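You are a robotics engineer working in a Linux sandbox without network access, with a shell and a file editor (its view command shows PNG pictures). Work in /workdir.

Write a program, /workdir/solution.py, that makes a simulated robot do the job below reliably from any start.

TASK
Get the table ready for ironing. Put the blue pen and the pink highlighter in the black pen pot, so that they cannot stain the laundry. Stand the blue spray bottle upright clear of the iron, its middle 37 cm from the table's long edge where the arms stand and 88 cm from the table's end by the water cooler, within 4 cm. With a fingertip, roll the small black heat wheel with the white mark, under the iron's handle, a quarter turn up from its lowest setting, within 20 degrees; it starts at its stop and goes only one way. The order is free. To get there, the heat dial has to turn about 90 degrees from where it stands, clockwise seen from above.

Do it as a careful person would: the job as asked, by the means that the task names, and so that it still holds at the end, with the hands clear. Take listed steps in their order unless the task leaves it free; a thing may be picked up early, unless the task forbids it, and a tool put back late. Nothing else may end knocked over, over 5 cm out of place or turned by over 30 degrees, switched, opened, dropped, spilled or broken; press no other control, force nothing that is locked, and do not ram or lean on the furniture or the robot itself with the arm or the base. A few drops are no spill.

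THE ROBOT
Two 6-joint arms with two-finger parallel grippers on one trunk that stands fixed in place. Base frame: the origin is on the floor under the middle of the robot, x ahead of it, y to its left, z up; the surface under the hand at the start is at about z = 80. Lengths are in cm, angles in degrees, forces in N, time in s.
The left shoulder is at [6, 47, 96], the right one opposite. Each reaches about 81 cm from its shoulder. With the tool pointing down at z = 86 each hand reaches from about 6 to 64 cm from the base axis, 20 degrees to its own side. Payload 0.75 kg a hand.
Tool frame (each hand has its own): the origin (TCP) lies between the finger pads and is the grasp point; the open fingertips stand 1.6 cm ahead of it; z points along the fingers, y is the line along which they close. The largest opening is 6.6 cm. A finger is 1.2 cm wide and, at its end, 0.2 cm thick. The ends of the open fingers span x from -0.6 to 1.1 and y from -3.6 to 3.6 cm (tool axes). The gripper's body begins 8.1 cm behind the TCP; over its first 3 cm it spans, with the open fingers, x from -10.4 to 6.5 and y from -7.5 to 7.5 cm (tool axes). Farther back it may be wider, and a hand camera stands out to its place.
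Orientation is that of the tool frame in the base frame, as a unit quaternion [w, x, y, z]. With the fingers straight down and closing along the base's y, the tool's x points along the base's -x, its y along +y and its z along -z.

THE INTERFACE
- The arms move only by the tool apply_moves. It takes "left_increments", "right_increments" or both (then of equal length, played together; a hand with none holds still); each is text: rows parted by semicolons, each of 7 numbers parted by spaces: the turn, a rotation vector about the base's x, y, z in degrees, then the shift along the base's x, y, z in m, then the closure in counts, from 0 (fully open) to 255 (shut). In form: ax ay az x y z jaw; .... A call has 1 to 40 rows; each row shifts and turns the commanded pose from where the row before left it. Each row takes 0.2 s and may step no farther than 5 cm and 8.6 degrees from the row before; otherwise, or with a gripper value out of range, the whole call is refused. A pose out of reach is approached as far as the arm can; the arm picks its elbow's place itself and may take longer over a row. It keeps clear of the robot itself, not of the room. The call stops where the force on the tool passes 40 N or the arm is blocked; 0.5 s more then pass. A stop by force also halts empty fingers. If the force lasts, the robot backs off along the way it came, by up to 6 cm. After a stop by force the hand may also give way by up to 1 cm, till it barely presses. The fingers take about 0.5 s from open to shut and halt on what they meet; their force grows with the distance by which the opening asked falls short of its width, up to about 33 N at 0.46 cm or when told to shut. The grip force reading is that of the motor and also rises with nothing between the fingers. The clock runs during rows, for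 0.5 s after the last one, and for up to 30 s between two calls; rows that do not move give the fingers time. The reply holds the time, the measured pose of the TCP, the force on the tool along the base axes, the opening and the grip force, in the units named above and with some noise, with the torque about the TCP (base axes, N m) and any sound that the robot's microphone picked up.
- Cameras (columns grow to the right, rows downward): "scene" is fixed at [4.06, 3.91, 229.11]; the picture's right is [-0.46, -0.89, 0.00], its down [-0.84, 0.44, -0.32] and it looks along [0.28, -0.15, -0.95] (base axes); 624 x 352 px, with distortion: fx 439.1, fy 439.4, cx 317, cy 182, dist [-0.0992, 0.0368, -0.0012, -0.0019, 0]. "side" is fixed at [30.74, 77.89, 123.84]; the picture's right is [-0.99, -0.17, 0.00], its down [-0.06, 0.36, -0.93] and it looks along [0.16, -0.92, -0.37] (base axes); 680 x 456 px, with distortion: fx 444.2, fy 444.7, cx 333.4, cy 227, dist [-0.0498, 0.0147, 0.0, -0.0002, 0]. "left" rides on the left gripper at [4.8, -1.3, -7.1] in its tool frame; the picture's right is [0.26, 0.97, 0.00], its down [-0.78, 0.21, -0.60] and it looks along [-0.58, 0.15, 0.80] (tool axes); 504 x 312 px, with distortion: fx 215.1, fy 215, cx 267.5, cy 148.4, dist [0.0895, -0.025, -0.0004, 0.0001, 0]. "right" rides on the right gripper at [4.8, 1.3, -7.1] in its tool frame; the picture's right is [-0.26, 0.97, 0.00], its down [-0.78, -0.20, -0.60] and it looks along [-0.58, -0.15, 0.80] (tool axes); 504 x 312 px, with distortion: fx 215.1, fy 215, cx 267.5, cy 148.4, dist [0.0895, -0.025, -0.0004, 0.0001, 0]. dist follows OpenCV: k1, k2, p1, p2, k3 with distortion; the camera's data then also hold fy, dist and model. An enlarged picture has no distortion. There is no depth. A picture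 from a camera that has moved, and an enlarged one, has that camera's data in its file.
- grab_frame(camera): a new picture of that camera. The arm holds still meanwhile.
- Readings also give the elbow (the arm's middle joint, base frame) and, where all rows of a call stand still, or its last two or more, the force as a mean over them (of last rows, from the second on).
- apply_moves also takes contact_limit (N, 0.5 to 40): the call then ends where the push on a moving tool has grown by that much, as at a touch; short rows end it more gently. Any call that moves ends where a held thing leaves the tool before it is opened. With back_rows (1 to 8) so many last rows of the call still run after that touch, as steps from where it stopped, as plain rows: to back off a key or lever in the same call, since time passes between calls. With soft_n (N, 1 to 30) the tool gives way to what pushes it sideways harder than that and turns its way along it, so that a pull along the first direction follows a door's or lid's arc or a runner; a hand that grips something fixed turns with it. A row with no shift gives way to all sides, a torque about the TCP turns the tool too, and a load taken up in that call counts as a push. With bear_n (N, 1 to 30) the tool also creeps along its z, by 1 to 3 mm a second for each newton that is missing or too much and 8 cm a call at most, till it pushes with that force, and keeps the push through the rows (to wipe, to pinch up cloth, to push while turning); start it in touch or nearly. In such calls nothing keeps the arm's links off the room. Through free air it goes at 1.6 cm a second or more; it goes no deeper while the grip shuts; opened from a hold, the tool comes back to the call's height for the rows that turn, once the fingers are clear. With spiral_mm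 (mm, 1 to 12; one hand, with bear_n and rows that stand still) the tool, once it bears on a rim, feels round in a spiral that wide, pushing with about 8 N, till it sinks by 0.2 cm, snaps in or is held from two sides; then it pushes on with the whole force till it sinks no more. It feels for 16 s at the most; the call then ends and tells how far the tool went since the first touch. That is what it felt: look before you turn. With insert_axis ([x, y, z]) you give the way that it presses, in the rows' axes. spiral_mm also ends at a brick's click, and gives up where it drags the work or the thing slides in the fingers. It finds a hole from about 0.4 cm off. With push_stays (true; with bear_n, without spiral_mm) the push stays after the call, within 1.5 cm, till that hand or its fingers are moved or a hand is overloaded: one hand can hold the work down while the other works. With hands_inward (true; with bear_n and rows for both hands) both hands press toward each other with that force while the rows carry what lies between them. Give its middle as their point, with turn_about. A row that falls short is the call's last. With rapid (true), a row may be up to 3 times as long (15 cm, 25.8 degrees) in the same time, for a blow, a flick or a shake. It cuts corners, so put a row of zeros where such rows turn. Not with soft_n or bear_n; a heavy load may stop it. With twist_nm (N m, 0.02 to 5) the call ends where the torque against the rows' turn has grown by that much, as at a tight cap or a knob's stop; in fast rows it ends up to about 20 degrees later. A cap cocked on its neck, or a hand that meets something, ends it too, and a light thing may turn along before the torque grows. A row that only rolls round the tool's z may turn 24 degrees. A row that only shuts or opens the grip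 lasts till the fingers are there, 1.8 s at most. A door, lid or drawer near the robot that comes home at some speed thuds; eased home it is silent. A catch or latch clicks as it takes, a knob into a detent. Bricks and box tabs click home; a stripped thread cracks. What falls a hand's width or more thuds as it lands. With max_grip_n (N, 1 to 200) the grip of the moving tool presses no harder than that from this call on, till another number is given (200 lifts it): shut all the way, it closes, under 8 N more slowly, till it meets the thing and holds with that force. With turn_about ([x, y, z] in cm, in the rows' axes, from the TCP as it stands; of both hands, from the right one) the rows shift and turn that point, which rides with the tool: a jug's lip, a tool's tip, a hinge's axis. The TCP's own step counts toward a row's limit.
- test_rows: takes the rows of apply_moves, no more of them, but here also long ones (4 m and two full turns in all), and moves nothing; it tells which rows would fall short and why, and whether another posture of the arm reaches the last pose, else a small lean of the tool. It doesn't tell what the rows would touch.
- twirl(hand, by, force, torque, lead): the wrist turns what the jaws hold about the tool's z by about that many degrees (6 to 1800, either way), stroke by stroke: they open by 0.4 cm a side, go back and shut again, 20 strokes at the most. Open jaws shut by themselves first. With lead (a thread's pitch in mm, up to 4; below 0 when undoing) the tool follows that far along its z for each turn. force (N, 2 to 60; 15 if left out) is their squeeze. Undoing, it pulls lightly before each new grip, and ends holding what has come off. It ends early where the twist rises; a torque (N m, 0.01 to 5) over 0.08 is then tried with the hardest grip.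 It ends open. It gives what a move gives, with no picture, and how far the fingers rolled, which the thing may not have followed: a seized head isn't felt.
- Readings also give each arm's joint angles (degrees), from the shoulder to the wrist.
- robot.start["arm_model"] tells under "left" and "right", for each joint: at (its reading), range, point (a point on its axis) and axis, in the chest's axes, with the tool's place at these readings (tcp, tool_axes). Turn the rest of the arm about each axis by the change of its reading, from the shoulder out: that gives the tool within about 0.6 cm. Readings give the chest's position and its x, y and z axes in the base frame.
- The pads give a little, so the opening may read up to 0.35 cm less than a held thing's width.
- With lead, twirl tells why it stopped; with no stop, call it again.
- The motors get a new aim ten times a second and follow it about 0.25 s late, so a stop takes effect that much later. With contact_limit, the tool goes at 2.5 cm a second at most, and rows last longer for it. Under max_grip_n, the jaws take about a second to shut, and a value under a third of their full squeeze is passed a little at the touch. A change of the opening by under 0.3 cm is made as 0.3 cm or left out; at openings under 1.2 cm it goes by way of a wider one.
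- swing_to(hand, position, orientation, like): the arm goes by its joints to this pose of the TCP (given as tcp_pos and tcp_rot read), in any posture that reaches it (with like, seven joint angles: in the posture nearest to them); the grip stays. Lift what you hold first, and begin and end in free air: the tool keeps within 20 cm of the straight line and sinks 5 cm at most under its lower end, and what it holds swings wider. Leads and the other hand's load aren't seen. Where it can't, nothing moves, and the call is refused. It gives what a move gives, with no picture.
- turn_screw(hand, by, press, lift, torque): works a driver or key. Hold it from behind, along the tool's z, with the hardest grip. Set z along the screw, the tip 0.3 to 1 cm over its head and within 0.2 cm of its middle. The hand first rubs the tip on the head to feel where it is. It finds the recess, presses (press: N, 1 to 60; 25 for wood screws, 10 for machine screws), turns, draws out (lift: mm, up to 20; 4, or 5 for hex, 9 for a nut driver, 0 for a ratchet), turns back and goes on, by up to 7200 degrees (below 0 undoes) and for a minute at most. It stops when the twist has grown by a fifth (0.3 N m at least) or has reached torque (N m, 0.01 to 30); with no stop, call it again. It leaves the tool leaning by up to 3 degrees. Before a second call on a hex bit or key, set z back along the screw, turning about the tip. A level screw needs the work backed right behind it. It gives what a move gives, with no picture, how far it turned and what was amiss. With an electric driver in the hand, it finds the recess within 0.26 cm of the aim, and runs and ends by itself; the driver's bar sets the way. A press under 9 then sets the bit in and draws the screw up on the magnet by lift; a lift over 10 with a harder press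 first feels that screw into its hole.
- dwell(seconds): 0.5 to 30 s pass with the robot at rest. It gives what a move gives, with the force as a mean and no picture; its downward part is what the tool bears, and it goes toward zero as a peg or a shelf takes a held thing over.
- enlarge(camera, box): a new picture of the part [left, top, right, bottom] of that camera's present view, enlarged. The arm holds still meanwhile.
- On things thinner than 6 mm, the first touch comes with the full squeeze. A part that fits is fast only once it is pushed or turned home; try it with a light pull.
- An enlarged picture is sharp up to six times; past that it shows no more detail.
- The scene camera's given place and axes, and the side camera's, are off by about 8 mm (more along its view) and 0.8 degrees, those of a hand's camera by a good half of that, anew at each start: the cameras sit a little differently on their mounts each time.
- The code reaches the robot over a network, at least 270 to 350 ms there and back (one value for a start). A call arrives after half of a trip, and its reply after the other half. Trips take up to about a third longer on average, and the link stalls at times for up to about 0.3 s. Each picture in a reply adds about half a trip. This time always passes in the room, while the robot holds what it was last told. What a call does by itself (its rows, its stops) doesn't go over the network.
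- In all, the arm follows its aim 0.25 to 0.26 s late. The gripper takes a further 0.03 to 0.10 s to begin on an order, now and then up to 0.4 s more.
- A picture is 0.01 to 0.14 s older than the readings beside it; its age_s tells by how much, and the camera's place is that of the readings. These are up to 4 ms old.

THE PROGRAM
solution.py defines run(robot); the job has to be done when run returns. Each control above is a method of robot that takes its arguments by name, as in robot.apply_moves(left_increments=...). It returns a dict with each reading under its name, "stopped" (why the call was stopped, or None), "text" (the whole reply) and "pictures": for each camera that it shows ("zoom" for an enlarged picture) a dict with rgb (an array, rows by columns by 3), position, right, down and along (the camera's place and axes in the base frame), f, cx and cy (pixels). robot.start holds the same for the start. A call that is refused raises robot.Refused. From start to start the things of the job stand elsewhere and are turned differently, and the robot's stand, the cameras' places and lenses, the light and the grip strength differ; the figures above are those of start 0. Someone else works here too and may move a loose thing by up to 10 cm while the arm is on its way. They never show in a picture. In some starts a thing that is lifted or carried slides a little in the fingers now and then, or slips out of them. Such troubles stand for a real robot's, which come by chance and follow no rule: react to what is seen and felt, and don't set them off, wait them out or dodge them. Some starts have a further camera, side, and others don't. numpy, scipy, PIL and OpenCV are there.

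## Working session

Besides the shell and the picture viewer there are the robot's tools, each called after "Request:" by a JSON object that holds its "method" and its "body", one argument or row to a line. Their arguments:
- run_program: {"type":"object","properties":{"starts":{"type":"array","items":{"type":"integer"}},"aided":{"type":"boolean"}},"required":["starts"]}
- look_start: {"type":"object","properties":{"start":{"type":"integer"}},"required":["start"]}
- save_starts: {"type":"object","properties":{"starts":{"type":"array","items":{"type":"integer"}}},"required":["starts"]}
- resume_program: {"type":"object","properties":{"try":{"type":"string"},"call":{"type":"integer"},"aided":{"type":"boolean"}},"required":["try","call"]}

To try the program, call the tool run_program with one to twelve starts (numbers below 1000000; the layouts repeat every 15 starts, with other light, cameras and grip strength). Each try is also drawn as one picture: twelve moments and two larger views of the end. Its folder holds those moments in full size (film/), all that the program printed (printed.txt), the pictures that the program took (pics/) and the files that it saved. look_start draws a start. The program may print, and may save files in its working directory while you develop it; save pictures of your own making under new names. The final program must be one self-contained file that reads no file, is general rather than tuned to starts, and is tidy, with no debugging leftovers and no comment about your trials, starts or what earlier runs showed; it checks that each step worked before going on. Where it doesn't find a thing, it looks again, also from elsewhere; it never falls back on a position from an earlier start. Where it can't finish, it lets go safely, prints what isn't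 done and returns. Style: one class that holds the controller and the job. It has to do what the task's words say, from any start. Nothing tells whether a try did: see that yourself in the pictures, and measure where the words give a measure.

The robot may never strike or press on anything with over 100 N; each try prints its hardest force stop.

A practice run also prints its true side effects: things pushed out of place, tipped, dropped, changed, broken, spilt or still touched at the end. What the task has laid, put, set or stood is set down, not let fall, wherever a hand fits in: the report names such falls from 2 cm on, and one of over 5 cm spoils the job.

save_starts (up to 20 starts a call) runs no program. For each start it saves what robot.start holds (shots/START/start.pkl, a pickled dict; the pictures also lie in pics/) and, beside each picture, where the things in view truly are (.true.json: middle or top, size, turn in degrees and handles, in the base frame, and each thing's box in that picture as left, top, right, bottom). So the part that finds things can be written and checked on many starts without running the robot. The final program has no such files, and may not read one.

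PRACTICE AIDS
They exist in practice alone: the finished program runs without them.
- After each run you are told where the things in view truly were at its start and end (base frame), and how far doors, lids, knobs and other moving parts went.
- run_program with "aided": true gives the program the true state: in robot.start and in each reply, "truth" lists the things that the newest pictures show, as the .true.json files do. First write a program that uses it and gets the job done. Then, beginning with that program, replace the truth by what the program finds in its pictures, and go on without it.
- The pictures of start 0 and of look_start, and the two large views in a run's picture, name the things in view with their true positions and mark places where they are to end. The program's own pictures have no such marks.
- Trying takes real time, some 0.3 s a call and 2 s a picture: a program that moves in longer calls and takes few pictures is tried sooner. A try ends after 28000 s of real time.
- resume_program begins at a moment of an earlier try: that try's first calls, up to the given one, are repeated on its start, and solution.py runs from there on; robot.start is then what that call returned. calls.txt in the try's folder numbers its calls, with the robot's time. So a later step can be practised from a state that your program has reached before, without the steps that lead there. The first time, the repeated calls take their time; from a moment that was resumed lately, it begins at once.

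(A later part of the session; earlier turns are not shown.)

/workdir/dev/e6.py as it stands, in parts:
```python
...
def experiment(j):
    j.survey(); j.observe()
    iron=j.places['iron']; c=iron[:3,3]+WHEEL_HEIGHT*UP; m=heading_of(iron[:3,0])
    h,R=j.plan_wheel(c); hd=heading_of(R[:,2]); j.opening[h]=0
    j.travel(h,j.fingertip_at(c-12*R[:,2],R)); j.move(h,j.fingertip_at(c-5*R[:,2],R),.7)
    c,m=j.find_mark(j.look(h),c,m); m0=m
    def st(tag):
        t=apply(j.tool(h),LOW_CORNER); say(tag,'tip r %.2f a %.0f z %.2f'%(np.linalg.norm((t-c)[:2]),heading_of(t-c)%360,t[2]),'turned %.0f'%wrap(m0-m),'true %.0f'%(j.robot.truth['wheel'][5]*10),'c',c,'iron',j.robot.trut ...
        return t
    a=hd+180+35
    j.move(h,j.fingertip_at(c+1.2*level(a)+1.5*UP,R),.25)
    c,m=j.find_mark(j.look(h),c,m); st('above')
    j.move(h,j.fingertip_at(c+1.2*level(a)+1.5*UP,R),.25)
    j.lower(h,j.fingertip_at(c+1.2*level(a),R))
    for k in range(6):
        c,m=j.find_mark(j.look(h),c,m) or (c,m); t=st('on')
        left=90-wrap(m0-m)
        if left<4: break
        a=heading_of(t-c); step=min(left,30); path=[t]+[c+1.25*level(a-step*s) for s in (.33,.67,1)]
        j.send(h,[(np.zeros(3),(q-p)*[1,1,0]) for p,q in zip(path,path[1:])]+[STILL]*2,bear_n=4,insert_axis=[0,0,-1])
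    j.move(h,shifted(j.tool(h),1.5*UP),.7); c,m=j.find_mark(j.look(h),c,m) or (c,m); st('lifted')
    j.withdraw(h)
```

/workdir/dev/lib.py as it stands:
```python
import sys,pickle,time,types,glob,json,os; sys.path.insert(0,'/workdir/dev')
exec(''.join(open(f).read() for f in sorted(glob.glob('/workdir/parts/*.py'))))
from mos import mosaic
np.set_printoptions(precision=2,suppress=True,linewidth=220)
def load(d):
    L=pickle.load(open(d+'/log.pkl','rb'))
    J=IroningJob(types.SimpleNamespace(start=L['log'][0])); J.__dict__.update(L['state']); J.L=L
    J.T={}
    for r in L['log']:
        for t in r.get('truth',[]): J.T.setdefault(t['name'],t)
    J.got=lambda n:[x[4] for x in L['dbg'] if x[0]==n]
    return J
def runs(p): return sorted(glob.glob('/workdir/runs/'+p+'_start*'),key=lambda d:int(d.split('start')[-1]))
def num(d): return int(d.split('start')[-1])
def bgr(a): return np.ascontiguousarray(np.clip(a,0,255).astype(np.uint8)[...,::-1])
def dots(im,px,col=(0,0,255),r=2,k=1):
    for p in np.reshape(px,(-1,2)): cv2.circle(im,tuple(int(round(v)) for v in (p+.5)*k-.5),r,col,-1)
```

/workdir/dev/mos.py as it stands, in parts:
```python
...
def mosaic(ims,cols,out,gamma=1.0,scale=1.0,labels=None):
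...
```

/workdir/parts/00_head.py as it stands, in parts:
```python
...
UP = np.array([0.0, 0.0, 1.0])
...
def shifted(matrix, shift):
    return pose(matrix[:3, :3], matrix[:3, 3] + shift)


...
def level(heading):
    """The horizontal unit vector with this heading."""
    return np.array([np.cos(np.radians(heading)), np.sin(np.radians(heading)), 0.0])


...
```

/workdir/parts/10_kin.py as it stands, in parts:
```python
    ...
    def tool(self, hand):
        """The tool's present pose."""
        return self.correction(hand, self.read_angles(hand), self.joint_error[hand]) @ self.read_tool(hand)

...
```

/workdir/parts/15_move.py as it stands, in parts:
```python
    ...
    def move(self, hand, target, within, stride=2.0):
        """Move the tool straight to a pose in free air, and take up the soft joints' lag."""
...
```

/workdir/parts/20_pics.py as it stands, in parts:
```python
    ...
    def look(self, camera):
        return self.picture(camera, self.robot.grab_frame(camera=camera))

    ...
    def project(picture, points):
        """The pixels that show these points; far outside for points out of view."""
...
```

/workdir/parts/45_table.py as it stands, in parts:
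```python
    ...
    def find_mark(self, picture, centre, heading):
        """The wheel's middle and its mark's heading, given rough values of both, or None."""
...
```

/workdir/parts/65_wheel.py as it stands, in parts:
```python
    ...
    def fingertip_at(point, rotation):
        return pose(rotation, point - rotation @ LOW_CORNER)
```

```bash
cd /workdir && cat parts/50*.py parts/55*.py parts/60*.py
```

```text
    def find_in_pot(self, name, pictures):
        """The length of a pen that shows in the pot, and its place as it leans from the floor to the rim."""
        pot, radius = self.places["pot"][:3, 3], THICKNESS[name] / 2
        inner = POT_RADIUS - 0.3 - radius
        kind, _, (solid,) = SHAPES[name][0]
        axis = np.linspace([solid[:, 0].min(), 0, radius], [solid[:, 0].max(), 0, radius], 40)
        places, doubts = [], []
        for heading, skew, side in itertools.product(range(0, 360, 8), range(-40, 41, 10), (0, 180)):
            foot = (POT_FLOOR + radius / 2) * UP - inner * level(heading + skew)
            slope = unit(POT_HEIGHT * UP + inner * level(heading - skew) - foot)
            rotation = aim(heading, -90 - np.degrees(np.arcsin(slope[2]))) @ turn(side * UP)
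            places.append(pose(rotation, pot + foot + HALF_LENGTH[name] * slope - radius * rotation[:, 2]))
            doubts.append(abs(skew) / 100)
        points = np.array([apply(place, axis) for place in places])
        colours, seen = self.sample(pictures, points)
        shown = tints(colours)[kind] * seen
        lengths = np.linalg.norm(np.cross(points[:, -1] - points[:, 0], unit(pictures[-1]["pose"][:3, 3] - pot)), axis=1)
        best = np.argmax((shown - 0.25 * seen).mean(axis=1) * lengths - doubts)
        return shown[best].mean() * lengths[best], places[best]

    # ---------------------------------------------------- keeping track of things

    def set_place(self, name, place):
        """Note where a thing is; all that lies under its parts counts as taken."""
        self.places[name], self.obstacles[name] = place, []
        for solid in solids_of(name):
            corners = apply(place, solid)
            corners = np.vstack([corners, corners * [1, 1, 0]])
            faces = np.unique(ConvexHull(corners).equations.round(3), axis=0)
            self.obstacles[name].append((corners.min(axis=0) - ROOMY, corners.max(axis=0) + ROOMY, faces))

    def forget(self, name):
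        self.places.pop(name, None)
        self.potted.discard(name)

    def glance(self, point):
        """The scene camera's pictures of the whole table and of what lies round a point."""
        plain = self.look("scene")
        return [plain, self.zoom("scene", self.project(plain, point), 3)]

    def crosses_pot(self, name, place):
        """Whether a pen that lay at this place would pass through the pot."""
        if name not in PENS or "pot" not in self.places:
            return False
        along, across, _ = apply(np.linalg.inv(place), self.places["pot"][:3, 3])
        return np.hypot(max(abs(along) - HALF_LENGTH[name], 0), across) < POT_RADIUS - 0.5

    def spot(self, name, pictures):
        """Look for a thing on the table, and for a pen also in the pot."""
        self.forget(name)
        score, place = self.find(name, pictures)
        if score > SURE and not self.crosses_pot(name, place):
            self.set_place(name, place)
        elif name in PENS and "pot" in self.places:
            length, place = self.find_in_pot(name, pictures)
            if length > 1.0:
                self.set_place(name, place)
                self.potted.add(name)

    def recheck(self, point):
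        """Check on the things while an arm is at work; gives those that are seen in place and those that have moved."""
        pictures, still, moved = self.glance(point), set(), set()
        for name in set(self.places) - self.potted:
            centre, heading = self.places[name][:3, 3], heading_of(self.places[name][:3, 0])
            here, _ = self.fit_shape(name, pictures, centre, [heading - 4, heading, heading + 4], 1.3, 0.15)
            score, place = self.find(name, pictures, (centre - 18, centre + 18))
            if score > max(SURE, here + 0.12) and not self.crosses_pot(name, place):
                self.set_place(name, place)
                moved.add(name)
            elif here > GLIMPSE:
                still.add(name)
        return still, moved

    def observe(self):
        """Find all things with the arms out of the way; the hands look for those that are hidden."""
        for hand in HANDS:
            self.park(hand)
        wanted = [name for name in THINGS if name not in [held for held, _ in self.held.values()]]
        overview = self.overview()
        for name in wanted:
            self.spot(name, overview)
        for hand in HANDS:
            for posture in SEARCH:
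                missing = [name for name in wanted if name not in self.places]
                if missing and hand not in self.held:
                    self.opening[hand] = FULL_OPENING
                    self.travel(hand, self.posture(hand, *posture))
                    view = [self.look(hand)]
                    for name in missing:
                        self.spot(name, view)
            self.park(hand)

    def find_goal(self):
        """Measure the bottle's goal from the table's long edge and from its end."""
        self.edge = self.find_long_edge(self.overview())
        if self.edge is None:
            raise Setback("the table's long edge is not found")
        for posture in END_VIEWS:
            self.travel("left", self.posture("left", *posture))
            end = self.find_end(self.look("left"), self.edge)
            if end is not None:
                self.goal = apply(self.edge, [BOTTLE_FROM_EDGE, end - BOTTLE_FROM_END, 0])
                return
        raise Setback("the table's end is not found")

    # --------------------------------------------------------------- planning

    def load(self, hand):
        """The convex parts of what a hand holds, in its tool frame."""
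        if hand not in self.held:
            return []
        name, hold = self.held[hand]
        return [apply(np.linalg.inv(hold), solid) for solid in solids_of(name)]

    def bulk(self, hand):
        return skin(gripper(self.width(hand)) + self.load(hand))

    def gaps(self, poses, points, ignore=None):
        """For each pose, how near the points that ride with it come to the things on the table."""
        points = np.array([apply(each, points) for each in poses])
        gaps = np.full(points.shape[:2], ROOMY)
        for name, place in self.places.items():
            if name == "pot":
                x, y, z = np.moveaxis(points - place[:3, 3], -1, 0)
                gaps = np.minimum(gaps, np.hypot(np.hypot(x, y) - POT_RADIUS, np.maximum(z - POT_HEIGHT, 0)) - 0.25)
            elif name != ignore:
                for low, high, faces in self.obstacles[name]:
                    near = np.all((points > low) & (points < high), axis=2)
                    gaps[near] = np.minimum(gaps[near], (points[near] @ faces[:, :3].T + faces[:, 3]).max(axis=1))
        return gaps.min(axis=1)

    def rate(self, hand, way, points, ignore=None):
        """What speaks against a short way of tool poses: little room, or awkward joint angles."""
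        angles = []
        for tool in way:
            angles.append(self.inverse(hand, tool, near=angles[-1][3] if angles else 0.0))
            if angles[-1] is None or np.ptp(angles[-2:], axis=0).max() > 60:
                return np.inf
        gap = self.gaps(way, points, ignore).min()
        _, _, fold, roll, bend, spin = np.abs(angles).T
        awkward = (np.exp(-bend.min() / 10) + np.exp((42 - fold.min()) / 5) + np.exp((spin.max() - 175) / 5)
                   + (np.sin(np.radians(roll)) * bend).max() / 200)
        return 3 * np.exp(-gap) + awkward if gap > -0.5 else np.inf

    @staticmethod
    def holds(name):
        """Ways to hold a thing: what speaks against each, and the tool's pose in the thing's frame.

        The bottle is held by the flat sides of its head, clear of the trigger. A pen is held near
        one end, with the fingers slanted so that it can later hang down into the pot.
        """
        if name == "bottle":
            return [(abs(skew) / 60 + abs(pitch - 45) / 150, pose(aim(side + skew, pitch), [0.3, 0, HEAD_HEIGHT]))
                    for side, skew, pitch in itertools.product((0, 180), range(-16, 17, 8), (15, 22, 30, 45, 60, 80))]
        holds = []
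        for side, slant in itertools.product((0, 180), (10, 20, 30)):
            rotation = aim(side, 90 - slant, 180)
            holds.append((abs(slant - 20) / 60, pose(rotation, -GRIP_AT[name] * level(side) - rotation @ LOW_CORNER)))
        return holds

    @staticmethod
    def way_to(name, grasp):
        """The tool poses over which a hand comes to a thing, or leaves it."""
        back = -grasp[:3, 2] if name == "bottle" else UP
        return [shifted(grasp, distance * back) for distance in (9, 6, 3, 0)]

    @staticmethod
    def way_down(place, hold):
        """The tool poses over which a thing is lowered to its place: upright on the table or into the pot."""
        height = POT_HEIGHT + 3 if in_pot(place) else CARRY_HEIGHT
        return [shifted(place @ hold, share * height * UP) for share in np.linspace(1, 0, 4)]

    def goal_places(self, hand, name, hold):
        """Places at which a thing that is held this way would be where it belongs."""
        if name == "bottle":
            spots = [self.goal + offset for offset in drum((0, 0), (1.0, 0), (2.0, 0))]
            gaps = self.gaps([pose(np.eye(3), spot) for spot in spots], drum((3.8, 0), (3.8, 5)), "bottle")
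            spot = spots[np.argmin(3 * np.exp(-gaps) + 0.3 * np.linalg.norm(spots - self.goal, axis=1))]
            return [pose(turn(heading * UP), spot) for heading in range(0, 360, 12)]
        if "pot" not in self.places:
            return []
        side = 0 if hold[0, 3] < 0 else 180
        foot = HALF_LENGTH[name] * level(side) + THICKNESS[name] / 2 * UP
        lean = max(10.0, 30 - np.degrees(np.arccos(-hold[2, 2])))
        lanes = [np.zeros(3)]
        for other in self.potted:
            lanes = [way * LANE * self.places[other][:3, 1] for way in (-1, 1)]
        places = []
        for heading, lane in itertools.product(range(-120, 121, 12), lanes):
            rotation = aim(heading, lean) @ aim(side, 90, 180).T
            spot = self.places["pot"][:3, 3] + lane + (POT_FLOOR + 0.1) * UP - 0.07 * lean * level(heading)
            places.append(pose(rotation, spot - rotation @ foot))
        return places

    def best_take(self, hand, name, place):
        """A hand's ways to hold a thing at a place, with their costs and the best first."""
        fingers = skin(gripper(FULL_OPENING if name == "bottle" else THICKNESS[name] + 3))
        rated = [(cost + self.rate(hand, self.way_to(name, place @ hold), fingers, name), hold)
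                 for cost, hold in self.holds(name)]
        return sorted((each for each in rated if each[0] < np.inf), key=cost_of)

    def best_drop(self, hand, name, hold, places):
        """The cost and the best of these places for a thing that is held this way."""
        load = [apply(np.linalg.inv(hold), solid) for solid in solids_of(name)]
        points = skin(gripper(THICKNESS[name] + 1.5) + load)
        return min(((self.rate(hand, self.way_down(place, hold), points, name), place) for place in places),
                   key=cost_of, default=(np.inf, None))

    def best_transfer(self, hand, name, place):
        """The cost and the best hold for bringing a thing from a place to where it belongs."""
        rated = [(cost + self.best_drop(hand, name, hold, self.goal_places(hand, name, hold))[0], hold)
                 for cost, hold in self.best_take(hand, name, place)[:8]]
        return min(rated, key=cost_of, default=(np.inf, None))

    def handover_places(self, giver, name, hold=None):
        """Free places between the arms from which the other hand can take a thing well."""
        taker = other_hand(giver)
        spots = apply(self.edge, self.grid((11, -24), (28, 25), 4.0, 0.0).reshape(-1, 3))
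        spots = sorted(spots, key=lambda spot: max(np.linalg.norm(spot - self.shoulder(hand)) for hand in HANDS))
        places = [pose(turn((heading_of(spot - self.shoulder(taker)) + swing) * UP), spot)
                  for spot in spots for swing in (0, 45, 90, 135)]
        free = itertools.compress(places, self.gaps(places, skin(solids_of(name)), name) > 3.5)
        rated = [(cost, place) for place in itertools.islice(free, 40) for cost, _ in self.best_take(taker, name, place)[:1]]
        return [place @ pose(turn(flip * UP), 0) for _, place in sorted(rated, key=cost_of)[:15] for flip in (0, 180)]

    def plan(self, name):
        """The hand and the hold for a thing, and whether it has to be left for the other hand."""
        start = self.places[name]
        options = [(*self.best_transfer(hand, name, start), hand, False) for hand in HANDS]
        for hand in HANDS if min(options, key=cost_of)[0] > HANDOVER_COST else ():
            takes = self.best_take(hand, name, start)[:8]
            places = self.handover_places(hand, name) if takes else []
            if places:
                later = self.best_transfer(other_hand(hand), name, places[0])[0]
                options += [(cost + self.best_drop(hand, name, hold, places)[0] + later + HANDOVER_COST / 2, hold, hand, True)
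                            for cost, hold in takes]
        cost, hold, hand, handover = min(options, key=cost_of)
        if cost == np.inf:
            raise Setback(f"no hand can bring the {name} to its place")
        return hand, hold, handover

    # --------------------------------------------------------- moving a thing

    def reach_for(self, name):
        """Bring a hand near a thing and make sure that it is still there; gives the plan."""
        hand, hold, handover = self.plan(name)
        place = self.places[name]
        self.opening[hand] = FULL_OPENING
        self.travel(hand, self.way_to(name, place @ hold)[0])
        still, moved = self.recheck(place[:3, 3])
        if name in PENS and not moved:
            score, seen = self.fit_shape(name, [self.look(hand)], place[:3, 3], [heading_of(place[:3, 0])], 6.0, 0.1)
            along, across, _ = apply(np.linalg.inv(place), seen[:3, 3])
            if score > GLIMPSE and abs(along) < 2.5 and abs(across) < 1.8:
                self.set_place(name, shifted(place, across * place[:3, 1]))
                still.add(name)
        if moved or name not in still:
            raise Setback(f"the {min(moved, default=name)} is no longer where it was seen")
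        return hand, hold, handover

    def take(self, hand, name, hold):
        """Close the fingers on a thing and lift it."""
        grasp = self.places[name] @ hold
        self.move(hand, self.way_to(name, grasp)[0], 1.0)
        if name == "bottle":
            self.move(hand, grasp, 0.5)
        else:
            self.opening[hand] = THICKNESS[name] + 3
            self.move(hand, shifted(grasp, 3 * UP), 0.35)
            self.lower(hand, grasp)
        width = self.grip(hand, 0.0)
        if not THICKNESS[name] - 0.6 < width < THICKNESS[name] + 0.6:
            raise Setback(f"the fingers missed the {name}")
        hold = np.linalg.inv(self.places[name]) @ self.tool(hand)
        hold = pose(turn(-wrap(2 * heading_of(hold[:3, 1]) - 180) / 2 * UP), 0) @ hold
        hold[1, 3] = 0.0
        self.held[hand] = (name, hold)
        self.forget(name)
        self.move(hand, shifted(self.tool(hand), (CARRY_HEIGHT if name == "bottle" else 8) * UP), 1.2, stride=1.0)

    def carry_upright(self, hand, target):
        """Carry the load to a pose without tilting it: low and round the things if there is room, else over them."""
        start, bulk = self.tool(hand), self.bulk(hand)
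        across = np.cross(UP, unit((target - start)[:3, 3]))
        rated = []
        for share, swerve, rise in itertools.product((0.3, 0.5, 0.7), (0, 3, -3, 6, -6, 10, -10, 15, -15), (0, 11)):
            stops = [start, between(start, target, share), target]
            stops = [start] + [shifted(stop, rise * UP + aside * across) for stop, aside in zip(stops, (0, swerve, 0))] + [target]
            path = [start] + [between(a, b, part) for a, b in zip(stops, stops[1:])
                              for part in np.linspace(0, 1, len(self.steps(a, b, 1.8)) + 1)[1:]]
            rated.append((self.rate(hand, path[3:], bulk) + abs(swerve) / 60 + rise / 8, path))
        cost, path = min(rated, key=cost_of)
        if cost == np.inf:
            raise Setback("there is no free way for the bottle")
        self.follow(hand, path, 2.0)

    def bring(self, hand, places):
        """Carry the load over the best of its places and check that nothing has moved meanwhile; gives the place."""
        name, hold = self.held[hand]
        for _ in range(4):
            cost, place = self.best_drop(hand, name, hold, places())
            if cost == np.inf:
                break
            above = self.way_down(place, hold)[0]
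            if name == "bottle":
                self.carry_upright(hand, above)
            else:
                self.travel(hand, above)
            still, moved = self.recheck(place[:3, 3])
            if in_pot(place) and "pot" not in still:
                self.observe()
            elif not moved and self.miss(hand, above) < 4:
                return place
        raise Setback(f"no place is found for the {name}")

    def set_down(self, hand, find_places):
        """Lower the load at one of its places till it stands, let go and draw the hand clear."""
        name, hold = self.held[hand]
        blocked = []

        def places():
            return [place for place in find_places(hand, name, hold)
                    if all(np.linalg.norm(place[:3, 3] - spot) > 1.2 for spot in blocked)]

        while True:
            place = self.bring(hand, places)
            way = self.way_down(place, hold)
            self.move(hand, way[0], 0.35 if in_pot(place) else 0.7)
            if self.lower(hand, way[-1]) < 1.8:
                break
            blocked.append(place[:3, 3])
            self.move(hand, way[0], 1.2)
            if len(blocked) > 2:
                raise Setback(f"something is in the way of the {name}")
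        del self.held[hand]
        self.set_place(name, place)
        self.grip(hand, FULL_OPENING if name == "bottle" else THICKNESS[name] + 1.5)
        self.withdraw(hand)

    def withdraw(self, hand):
        """Draw the hand away from its work: upward if it points down, else backward first."""
        tool = self.tool(hand)
        back = UP if tool[2, 2] < -0.8 else 0.4 * UP - tool[:3, 2]
        self.move(hand, shifted(tool, 6 * back), 2.0, stride=1.0)

    def put_away(self, name):
        """Bring a thing to where it belongs, or to where the other hand can take it."""
        for needed in (name, "pot") if name in PENS else (name,):
            if needed not in self.places:
                raise Setback(f"the {needed} is not found")
        if self.goal is None:
            self.find_goal()
        hand, hold, handover = self.reach_for(name)
        self.take(hand, name, hold)
        self.set_down(hand, self.handover_places if handover else self.goal_places)
```

```bash
cd /workdir && cat dev/base0.py dev/rec.py dev/full.py dev/show.sh mk.sh dev/v1.py dev/mos.py; ls runs/012_start2 runs/012_start2/pics | tail -40
```

```text
import pickle, time
import numpy as np, cv2
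from scipy.spatial.transform import Rotation as Rot, Slerp

def q2R(q): return Rot.from_quat([q[1],q[2],q[3],q[0]]).as_matrix()
def toolR(az, pitch, roll=0.0):
    """az: heading of the tool z; pitch: degrees below the horizon; roll 0: tool x down / towards the robot"""
    a,p=np.radians(az),np.radians(pitch)
    z=np.array([np.cos(a)*np.cos(p),np.sin(a)*np.cos(p),-np.sin(p)])
    y=np.array([-np.sin(a),np.cos(a),0]); x=np.cross(y,z)
    return np.stack([x,y,z],1)@Rot.from_euler('z',roll,degrees=True).as_matrix()

class X:
    def __init__(s,robot):
        s.robot=robot; s.last=robot.start; s.log=[]
        s.cmd={h:s.pose(h) for h in('left','right')}; s.jaw={'left':0,'right':0}
        s.keep('start',robot.start)
    def keep(s,tag,r):
        d={k:v for k,v in r.items() if k!='pictures'}
        d['pictures']={c:dict(p) for c,p in r.get('pictures',{}).items()}
        d['tag']=tag; d['cmd']={h:(c[0].copy(),c[1].copy()) for h,c in s.cmd.items()}
        s.log.append(d)
        if 'left_tcp_pos' in r: s.last=r
        return r
    def say(s,*a): print(*a,file=open('dbg.txt','a'))
    def save(s): pickle.dump(s.log,open('log.pkl','wb'))
    def pose(s,h): return np.array(s.last[h+'_tcp_pos'],float),q2R(s.last[h+'_tcp_rot'])
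    def rows(s,h,p,R,jaw,step=3.0,turn=6.0):
        p0,R0=s.cmd[h]; rv=Rot.from_matrix(R@R0.T).as_rotvec(degrees=True); d=np.asarray(p,float)-p0
        n=int(max(1,np.ceil(np.linalg.norm(d)/step),np.ceil(np.linalg.norm(rv)/turn)))
        return [' '.join('%.5f'%v for v in [*(rv/n),*(d/n/100)])+' %d'%jaw]*n
    def move(s,h,p=None,R=None,jaw=None,step=3.0,turn=6.0,hold=0,tag='',**kw):
        p=s.cmd[h][0] if p is None else np.asarray(p,float); R=s.cmd[h][1] if R is None else R
        jaw=s.jaw[h] if jaw is None else jaw; s.jaw[h]=jaw
        rows=s.rows(h,p,R,jaw,step,turn)+['0 0 0 0 0 0 %d'%jaw]*hold
        for i in range(0,len(rows),40):
            r=s.robot.apply_moves(**{h+'_increments':';'.join(rows[i:i+40])},**kw)
            if r['stopped']: break
        s.cmd[h]=(p,R); s.keep('move '+tag,r)
        pm,Rm=s.pose(h)
        s.say('move',h,tag,'t',r['time'],'cmd',p.round(2),'err',(pm-p).round(2),'rot',Rot.from_matrix(Rm@R.T).as_rotvec(degrees=True).round(1),'F',r[h+'_wrist_force'],'w',r[h+'_gripper_width'],r[h+'_grasp_force'],'q',r[h+'_joint angles'],'stop',r['stopped'],list(r.get('pictures',{})))
        return r
    def swing(s,h,p,R,like=None,tag=''):
        q=Rot.from_matrix(R).as_quat(); kw={} if like is None else dict(like=list(like))
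        try: r=s.robot.swing_to(hand=h,position=[float(v) for v in p],orientation=[float(v) for v in (q[3],q[0],q[1],q[2])],**kw)
        except s.robot.Refused as e: s.say('refused',e); return
        s.cmd[h]=(np.array(p,float),R); s.keep('move '+tag,r); pm,Rm=s.pose(h)
        s.say('swing',h,tag,'t',r['time'],'cmd',np.round(p,2),'err',(pm-p).round(2),'rot',Rot.from_matrix(Rm@R.T).as_rotvec(degrees=True).round(1),'F',r[h+'_wrist_force'],'q',r[h+'_joint angles'],'stop',r['stopped'],r['text'].split('\n')[0],r['text'].split('\n')[-1])
    def grab(s,c,tag=''): return s.keep('grab '+c+' '+tag,s.robot.grab_frame(camera=c))
    def zoom(s,c,box,tag=''): return s.keep('zoom '+c+' '+tag,s.robot.enlarge(camera=c,box=[int(v) for v in box]))
def project(P,pic):
    P=np.atleast_2d(P)-pic['position']; x=P@pic['right']/(P@pic['along']); y=P@pic['down']/(P@pic['along'])
    k1,k2,p1,p2,k3=pic.get('dist',np.zeros(5)); r2=x*x+y*y; g=1+k1*r2+k2*r2*r2+k3*r2**3
    return np.stack([pic['f']*(x*g+2*p1*x*y+p2*(r2+2*x*x))+pic['cx'],pic.get('fy',pic['f'])*(y*g+p1*(r2+2*y*y)+2*p2*x*y)+pic['cy']],1)


# ======================= development recorder =======================
import pickle, time, traceback
np.set_printoptions(precision=2, suppress=True, linewidth=220)
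DBG = []
def say(*a):
    with open('dbg.txt', 'a') as f: f.write(' '.join(map(str, a)) + '\n')
def brief(v):
    if isinstance(v, np.ndarray) and v.shape == (4, 4):
        z = v[:3, 2]; h = heading_of(z) if abs(z[2]) < .9998 else heading_of(-v[:3, 0]); p = np.degrees(np.arcsin(np.clip(-z[2], -1, 1)))
        r = heading_of((aim(h, p).T @ v[:3, :3])[:, 0])
        return '<%.2f %.2f %.2f h%.0f p%.1f r%.0f>' % (*v[:3, 3], h, p, r)
    if isinstance(v, np.ndarray): return str(v) if v.size <= 12 else 'arr%s' % (v.shape,)
    if isinstance(v, dict): return 'pic:' + v['camera'] if 'rgb' in v else '{' + ', '.join('%s:%s' % (k, brief(x)) for k, x in v.items()) + '}'
    if isinstance(v, (list, tuple)): return '[' + ', '.join(brief(x) for x in v[:5]) + (' ..%d' % len(v) if len(v) > 5 else '') + ']'
    if isinstance(v, float): return '%.2f' % v
    return str(v)[:60]
NAMES = {'pen': 'pen', 'highlighter': 'highlighter', 'pen pot': 'pot', 'blue spray bottle': 'bottle', 'heat dial': 'wheel', 'black iron': 'iron', 'trigger': 'trigger'}
class Rec:
    def __init__(s, robot): s.r = robot; s.start = robot.start; s.Refused = robot.Refused; s.log = [dict(robot.start, call='start', args={})]; s.job = None; s.n = 0; s.truth = {}; s.first = {}
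    def __getattr__(s, name):
        def f(**kw):
            r = getattr(s.r, name)(**kw); s.n += 1
            d = dict(r, call=name, args=kw); d['pictures'] = {c: {k: v for k, v in p.items()} for c, p in r.get('pictures', {}).items()}
            s.log.append(d)
            if name == 'apply_moves':
                for h in HANDS:
                    if h + '_increments' in kw:
                        j = s.job; old = j.readings; j.readings = r; T = j.tool(h); j.readings = old
                        say('      #%d t%.0f %s rows%d' % (s.n, r['time'], h[0], kw[h + '_increments'].count(';') + 1), brief(T), 'F', np.round(r[h + '_wrist_force']).astype(int), 'w', r[h + '_gripper_width'], round(r[h + '_grasp_force']), 'q', np.round(r[h + '_joint angles'])[JOINTS].astype(int), ('STOP ' + str(r['stopped'])[25:75]) if r['stopped'] else '', r.get('sound', r.get('sounds', '')))
            else: say('      #%d' % s.n, name, kw)
            for t in r.get('truth', []):
                n = NAMES.get(t['name'])
                if not n: continue
                v = np.r_[t['centre'], t.get('yaw', 0) / 10, t.get('tilt', 0) / 10, t.get('now', 0) / 10]; old = s.truth.get(n); s.truth[n] = v
                if old is None: s.first[n] = v; continue
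                held = [h for h in HANDS if s.job.held.get(h, (0,))[0] == n]
                if held and name == 'apply_moves':
                    j = s.job; o = j.readings; j.readings = r; T = j.tool(held[0]); j.readings = o; P = T @ np.linalg.inv(j.held[held[0]][1])
                    c = apply(P, [0, 0, 6.9 if n == 'bottle' else THICKNESS[n] / 2])
                    say('        ~ in hand', n, v[:3], 'off', v[:3] - c, 'tool', (v[:3] - c) @ T[:3, :3], 'yaw', v[3] * 10, 'tilt', v[4] * 10, 'exp %.0f' % np.degrees(np.arccos(P[2, 2]) if n == 'bottle' else np.arcsin(abs(P[2, 0]))))
                elif not held and n != 'trigger' and np.abs(v - old).max() > 0.25: say('        * moved', n, old * [1, 1, 1, 10, 10, 10], '->', v * [1, 1, 1, 10, 10, 10])
            return r
        return f
TRACE = {}
def trace(name, keep=False):
    inner = getattr(IroningJob, name, None)
    if inner is None: return
    def f(self, *a, **k):
        t = time.process_time()
        if not keep: say('>', name, *[brief(x) for x in a], brief(k) if k else '')
        r = inner(self, *a, **k)
        if keep:
            say('=', name, *[brief(x) for x in a], '->', brief(r), '%.1fs' % (time.process_time() - t)); DBG.append((name, self.robot.n, [x for x in a if not callable(x)], k, r))
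        return r
    setattr(IroningJob, name, f)
def run(robot):
    rec = Rec(robot); job = IroningJob(rec); rec.job = job
    try: experiment(job)
    except Exception: say(traceback.format_exc()); print(traceback.format_exc()[-600:])
    finally: pickle.dump(dict(log=rec.log, dbg=DBG, state={k: v for k, v in job.__dict__.items() if k != 'robot'}), open('log.pkl', 'wb'))
for n in ('put_away','take','set_down','travel','lower','recover','observe','turn_wheel','carry_upright','stroke'): trace(n)
for n in ('calibrate','find','find_in_pot','plan','bring','find_mark'): trace(n,True)
_print = print
def print(*a): _print(*a); say('!!', *a)
def experiment(j): j.run()
#!/bin/bash
# show.sh run start [first last]
grep -v "grab_frame\|enlarge\|^= find " /workdir/runs/$1_start$2/dbg.txt | sed 's/  */ /g; s/\[ /[/g; s/ \]/]/g; s/p-90.0 r-*180//; s/ F \[/ F[/' | cut -c1-150 | awk '/put_away|turn_wheel/{p=1} p' | sed -n "${3:-1},${4:-400}p"
#!/bin/bash
# mk.sh [experiment file]: builds solution.py; with a file, a development build
cd /workdir
if [ -z "$1" ]; then cat parts/*.py > solution.py; else cat parts/*.py dev/rec.py $1 > solution.py; fi
python -c "import ast;ast.parse(open('solution.py').read())" && wc -l solution.py
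exec(open('/workdir/dev/lib.py').read())
J=load('/workdir/runs/011_start3'); D=J.L['dbg']; ims=[]
def tintim(c,s,a,b): k=tints(c); return bgr(np.stack([k[a],k[b],~s],-1)*255)[::-1,::-1].copy()
F=[x for x in D if x[0]=='find' and x[2][1][0]['camera']!='scene' and x[2][0] in PENS]
for x in F[:2]+F[2:3]+F[5:7]:
    p=x[2][1][0]; im=bgr(p['rgb']); im[~p['clear']]//=2; im[~p['clear'],2]+=60; P=x[4][1]
    if P is not None: dots(im,J.project(p,apply(P,[[-HALF_LENGTH[x[2][0]],0,.6],[HALF_LENGTH[x[2][0]],0,.6]])),(0,255,0))
    ims.append(cv2.resize(im,None,fx=.85,fy=.85))
F=[x for x in D if x[0]=='find_in_pot' and x[2][0]=='pen' and x[4][0]>.3]
for x in F[:1]+F[4:5]:
    c,s=J.sample(x[2][1],J.grid((35,0),(58,31),.087,85)); ims+=[bgr(c*170)[::-1,::-1].copy(),tintim(c,s,'black','ink')]
mosaic(ims,3,'v/a.png')
import cv2,numpy as np,sys
def mosaic(ims,cols,out,gamma=1.0,scale=1.0,labels=None):
    ims=[cv2.imread(i) if isinstance(i,str) else i for i in ims]
    if scale!=1: ims=[cv2.resize(i,None,fx=scale,fy=scale,interpolation=cv2.INTER_AREA if scale<1 else cv2.INTER_CUBIC) for i in ims]
    h=max(i.shape[0] for i in ims); w=max(i.shape[1] for i in ims)
    rows=(len(ims)+cols-1)//cols
    M=np.zeros((rows*h,cols*w,3),np.uint8)
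    for k,i in enumerate(ims):
        if i.ndim==2: i=cv2.cvtColor(i,cv2.COLOR_GRAY2BGR)
        i=(255*(i/255.)**gamma).astype(np.uint8)
        if labels: cv2.putText(i,str(labels[k]),(3,14),0,0.5,(0,255,255),1)
        M[k//cols*h:k//cols*h+i.shape[0],k%cols*w:k%cols*w+i.shape[1]]=i
    cv2.imwrite(out,M)
if __name__=='__main__':
    out,cols,g,sc=sys.argv[1:5]; f=sys.argv[5:]
    mosaic(f,int(cols),out,float(g),float(sc),[x.split('/')[-1][:-4] for x in f])
016_left.json
016_left.png
019_left.json
019_left.png
023_left.json
023_left.png
026_left.json
026_left.png
028_left.json
028_left.png
033_right.json
033_right.png
036_right.json
036_right.png
039_right.json
039_right.png
043_right.json
043_right.png
046_right.json
046_right.png
048_right.json
048_right.png
052_scene.json
052_scene.png
053_zoom.json
053_zoom.png
054_zoom.json
054_zoom.png
055_zoom.json
055_zoom.png
056_zoom.json
056_zoom.png
057_zoom.json
057_zoom.png
058_zoom.json
058_zoom.png
062_right.json
062_right.png
064_right.json
064_right.png
```

```bash
cd /workdir && tail -18 runs/012_start2/dbg.txt | cut -c1-200; cat > dev/v2.py <<'E'
exec(open('/workdir/dev/lib.py').read())
ims=[]
for d in runs(sys.argv[1]):
    J=load(d)
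    for x in [x for x in J.L['dbg'] if x[0]=='find_mark']:
        p=x[2][0]; im=bgr(p['rgb']); c=x[2][1]
        dots(im,J.project(p,c),(0,255,0),1)
        ims.append(cv2.resize(im,None,fx=1.3,fy=1.3))
mosaic(ims,2,'v/a.png',.7)
E
python dev/v2.py 012
```

```text
 [-0.27 -0.96 -0.02]
 [ 0.76 -0.2  -0.62]]] 0.1s
      #48 t119 r rows28 <57.94 -21.29 95.26 h-2 p40.2 r-165> F [-10  -6   2] w 0.0 21 q [ 35  25  90 -54  36 -86]  
      #49 t121 r rows4 <64.07 -20.88 90.61 h-1 p38.5 r-166> F [-14  -7   2] w 0.0 21 q [ 32  38  78 -57  31 -87]  
      #50 grab_frame {'camera': 'right'}
= find_mark pic:right [ 69.25 -21.3   86.5 ] 88.50 -> [[ 69.75 -21.06  86.5 ], 89.15] 0.0s
      #51 t123 r rows2 <67.63 -21.85 89.11 h-2 p37.9 r-165> F [-15  -8   3] w 0.0 21 q [ 29  44  70 -54  30 -91]  
      #52 grab_frame {'camera': 'right'}
= find_mark pic:right [ 69.75 -21.06  86.5 ] 89.15 -> None 0.0s
Traceback (most recent call last):
  File "solution.py", line 1239, in run
    try: experiment(job)
         ~~~~~~~~~~^^^^^
  File "solution.py", line 1255, in experiment
    c,m=j.find_mark(j.look(h),c,m); st('above')
    ^^^
TypeError: cannot unpack non-iterable NoneType object
```

View /workdir/v/a.png

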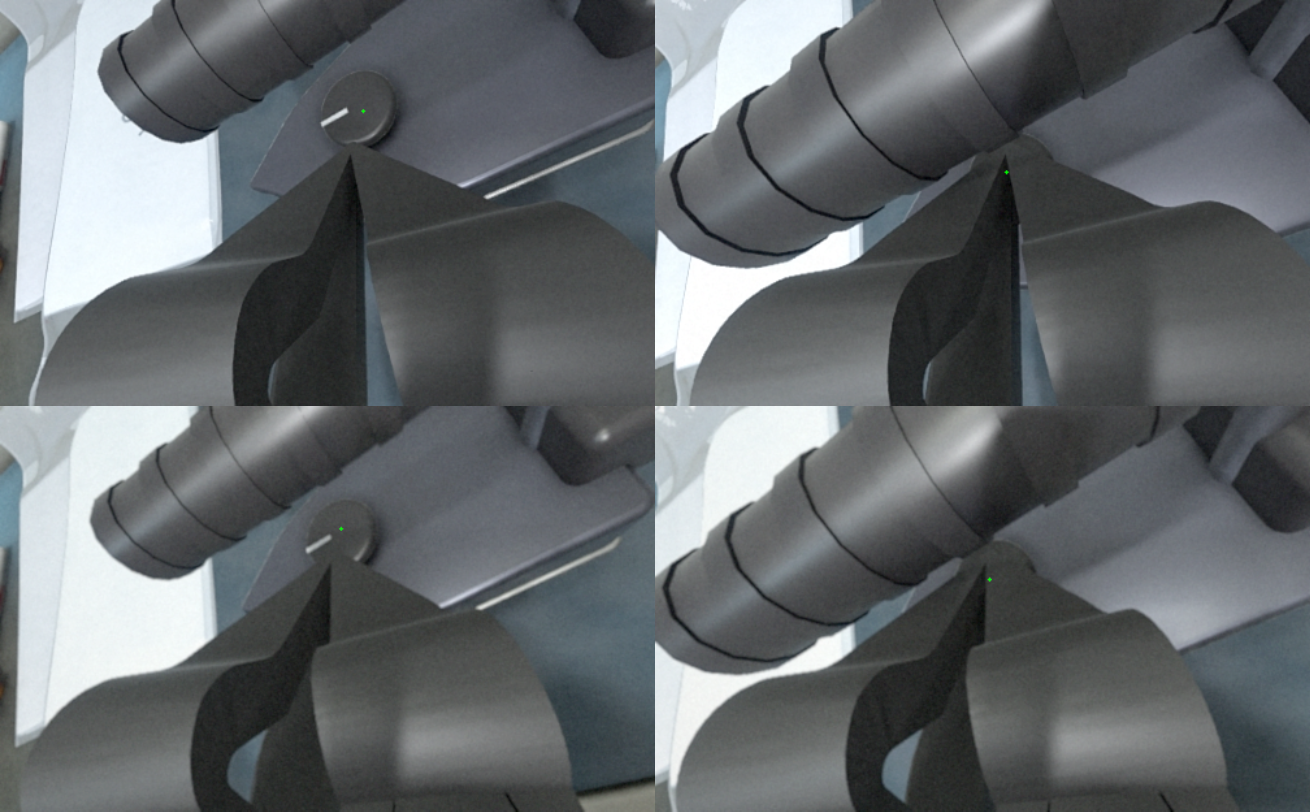

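```bash
cd /workdir && python - <<'E'
s=open('dev/e6.py').read()
s=s.replace("    c,m=j.find_mark(j.look(h),c,m); st('above')\n    j.move(h,j.fingertip_at(c+1.2*level(a)+1.5*UP,R),.25)\n","    st('above')\n")
s=s.replace("j.move(h,j.fingertip_at(c-5*R[:,2],R),.7)","j.move(h,j.fingertip_at(c-6*R[:,2],R),.7)")
s=s.replace("j.move(h,shifted(j.tool(h),1.5*UP),.7); c,m","j.move(h,shifted(j.tool(h),1.5*UP),.7); j.move(h,j.fingertip_at(c-6*R[:,2],R),.7); c,m")
s=s.replace("for k in range(6)","for k in range(4)")
open('dev/e6.py','w').write(s)
E
./mk.sh dev/e6.py
```

```text
1264 solution.py
```

Request:
{"method": "run_program", "body": {
  "starts": [2,5],
  "aided": true
}}

```text
start 2: the program ran to its end; ended at 146 s after 68 calls; force stops 0; side effects: none; picture: runs/013_start2/film.png
truly, at the start (base frame, cm): heat dial middle [69.0, -21.0, 86.3], turned to 0.0 degrees (shut 0.0, open 210.0); pen middle [48.3, 34.1, 80.5], turned 100.0 degrees; pen pot middle [42.4, 8.4, 84.9], turned 173.0 degrees; highlighter middle [31.9, -21.3, 80.8], turned -103.0 degrees; blue spray bottle middle [51.0, -5.0, 86.9], turned -90.0 degrees; packing table top [84.0, 17.0, 80.0], turned -90.0 degrees; strip of tape middle [36.5, -79.8, 80.0], turned -90.0 degrees; strip of tape middle [42.5, -79.8, 80.0], turned -90.0 degrees; trigger middle [51.0, -1.5, 94.3], turned to -0.0 degrees (shut 0.0, open 20.0); spray head middle [51.0, -3.9, 89.5], turned -90.0 degrees; strip of tape middle [48.5, -79.8, 80.0], turned -90.0 degrees; creased handkerchief middle [65.8, -61.3, 80.1], its own corners [[51.8, -48.6, 80.1], [52.8, -73.4, 80.2], [78.2, -73.1, 80.1], [77.3, -48.2, 80.1]], 100% lying open
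truly, at the end (base frame, cm): heat dial middle [69.0, -21.0, 86.3], turned to 0.0 degrees (shut 0.0, open 210.0); pen middle [48.3, 34.1, 80.5], turned 100.0 degrees; pen pot middle [42.4, 8.4, 84.9], turned 173.0 degrees; highlighter middle [31.9, -21.3, 80.8], turned -103.0 degrees; blue spray bottle middle [51.0, -5.0, 86.9], turned -90.0 degrees; packing table top [84.0, 17.0, 80.0], turned -90.0 degrees; black iron middle [69.0, -23.3, 87.0], turned 90.0 degrees; spray head middle [51.0, -3.9, 89.5], turned -90.0 degrees; trigger middle [51.0, -1.5, 94.3], turned to -0.0 degrees (shut 0.0, open 20.0); pack of narrow bags middle [83.8, 1.9, 80.9], its own corners [[58.3, 21.2, 80.2], [61.5, -4.1, 80.8], [111.0, -13.9, 80.4], [112.3, -0.7, 80.6]], 100% lying open; yellow iron cord middle [91.8, -38.4, 81.0]; iron rest middle [99.2, -21.0, 80.4], turned 14.0 degrees; creased handkerchief middle [65.8, -61.3, 80.1], its own corners [[51.8, -48.6, 80.1], [52.8, -73.4, 80.2], [78.2, -73.1, 80.1], [77.3, -48.2, 80.1]], 100% lying open
truly, parts that move: heat dial turns from 0 (shut) to 210 (open) degrees: 0 at the start, 0 to 0 on the way, 0 at the end; trigger turns from 0 (shut) to 20 (open) degrees: -0 at the start, -0 to -0 on the way, -0 at the end

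start 5: the program ran to its end; ended at 142 s after 70 calls; force stops 0; side effects: none; picture: runs/013_start5/film.png
truly, at the start (base frame, cm): heat dial middle [74.0, -26.0, 86.3], turned to 0.0 degrees (shut 0.0, open 210.0); pen middle [37.7, 16.8, 80.5], turned 22.0 degrees; pen pot middle [48.1, 4.1, 84.9], turned -78.0 degrees; highlighter middle [40.7, -25.3, 80.8], turned 51.0 degrees; blue spray bottle middle [56.0, -10.0, 86.9], turned -90.0 degrees; packing table top [89.0, 12.0, 80.0], turned -90.0 degrees; strip of tape middle [41.5, -84.8, 80.0], turned -90.0 degrees; strip of tape middle [47.5, -84.8, 80.0], turned -90.0 degrees; trigger middle [56.0, -6.5, 94.3], turned to -0.0 degrees (shut 0.0, open 20.0); spray head middle [56.0, -8.9, 89.5], turned -90.0 degrees; strip of tape middle [53.5, -84.8, 80.0], turned -90.0 degrees
truly, at the end (base frame, cm): heat dial middle [74.0, -26.0, 86.3], turned to 0.0 degrees (shut 0.0, open 210.0); pen middle [37.7, 16.8, 80.5], turned 22.0 degrees; pen pot middle [48.1, 4.1, 84.9], turned -78.0 degrees; highlighter middle [40.7, -25.3, 80.8], turned 51.0 degrees; blue spray bottle middle [56.0, -10.0, 86.9], turned -90.0 degrees; packing table top [89.0, 12.0, 80.0], turned -90.0 degrees; black iron middle [74.0, -28.3, 87.0], turned 90.0 degrees; spray head middle [56.0, -8.9, 89.5], turned -90.0 degrees; trigger middle [56.0, -6.5, 94.3], turned to -0.0 degrees (shut 0.0, open 20.0); pack of narrow bags middle [88.8, -3.1, 80.9], its own corners [[63.3, 16.2, 80.2], [66.5, -9.1, 80.8], [116.0, -18.9, 80.4], [117.3, -5.7, 80.6]], 100% lying open; yellow iron cord middle [96.8, -43.4, 81.0]; iron rest middle [104.2, -26.0, 80.4], turned 14.0 degrees
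truly, parts that move: heat dial turns from 0 (shut) to 210 (open) degrees: 0 at the start, 0 to 0 on the way, 0 at the end; trigger turns from 0 (shut) to 20 (open) degrees: -0 at the start, -0 to -0 on the way, -0 at the end
```

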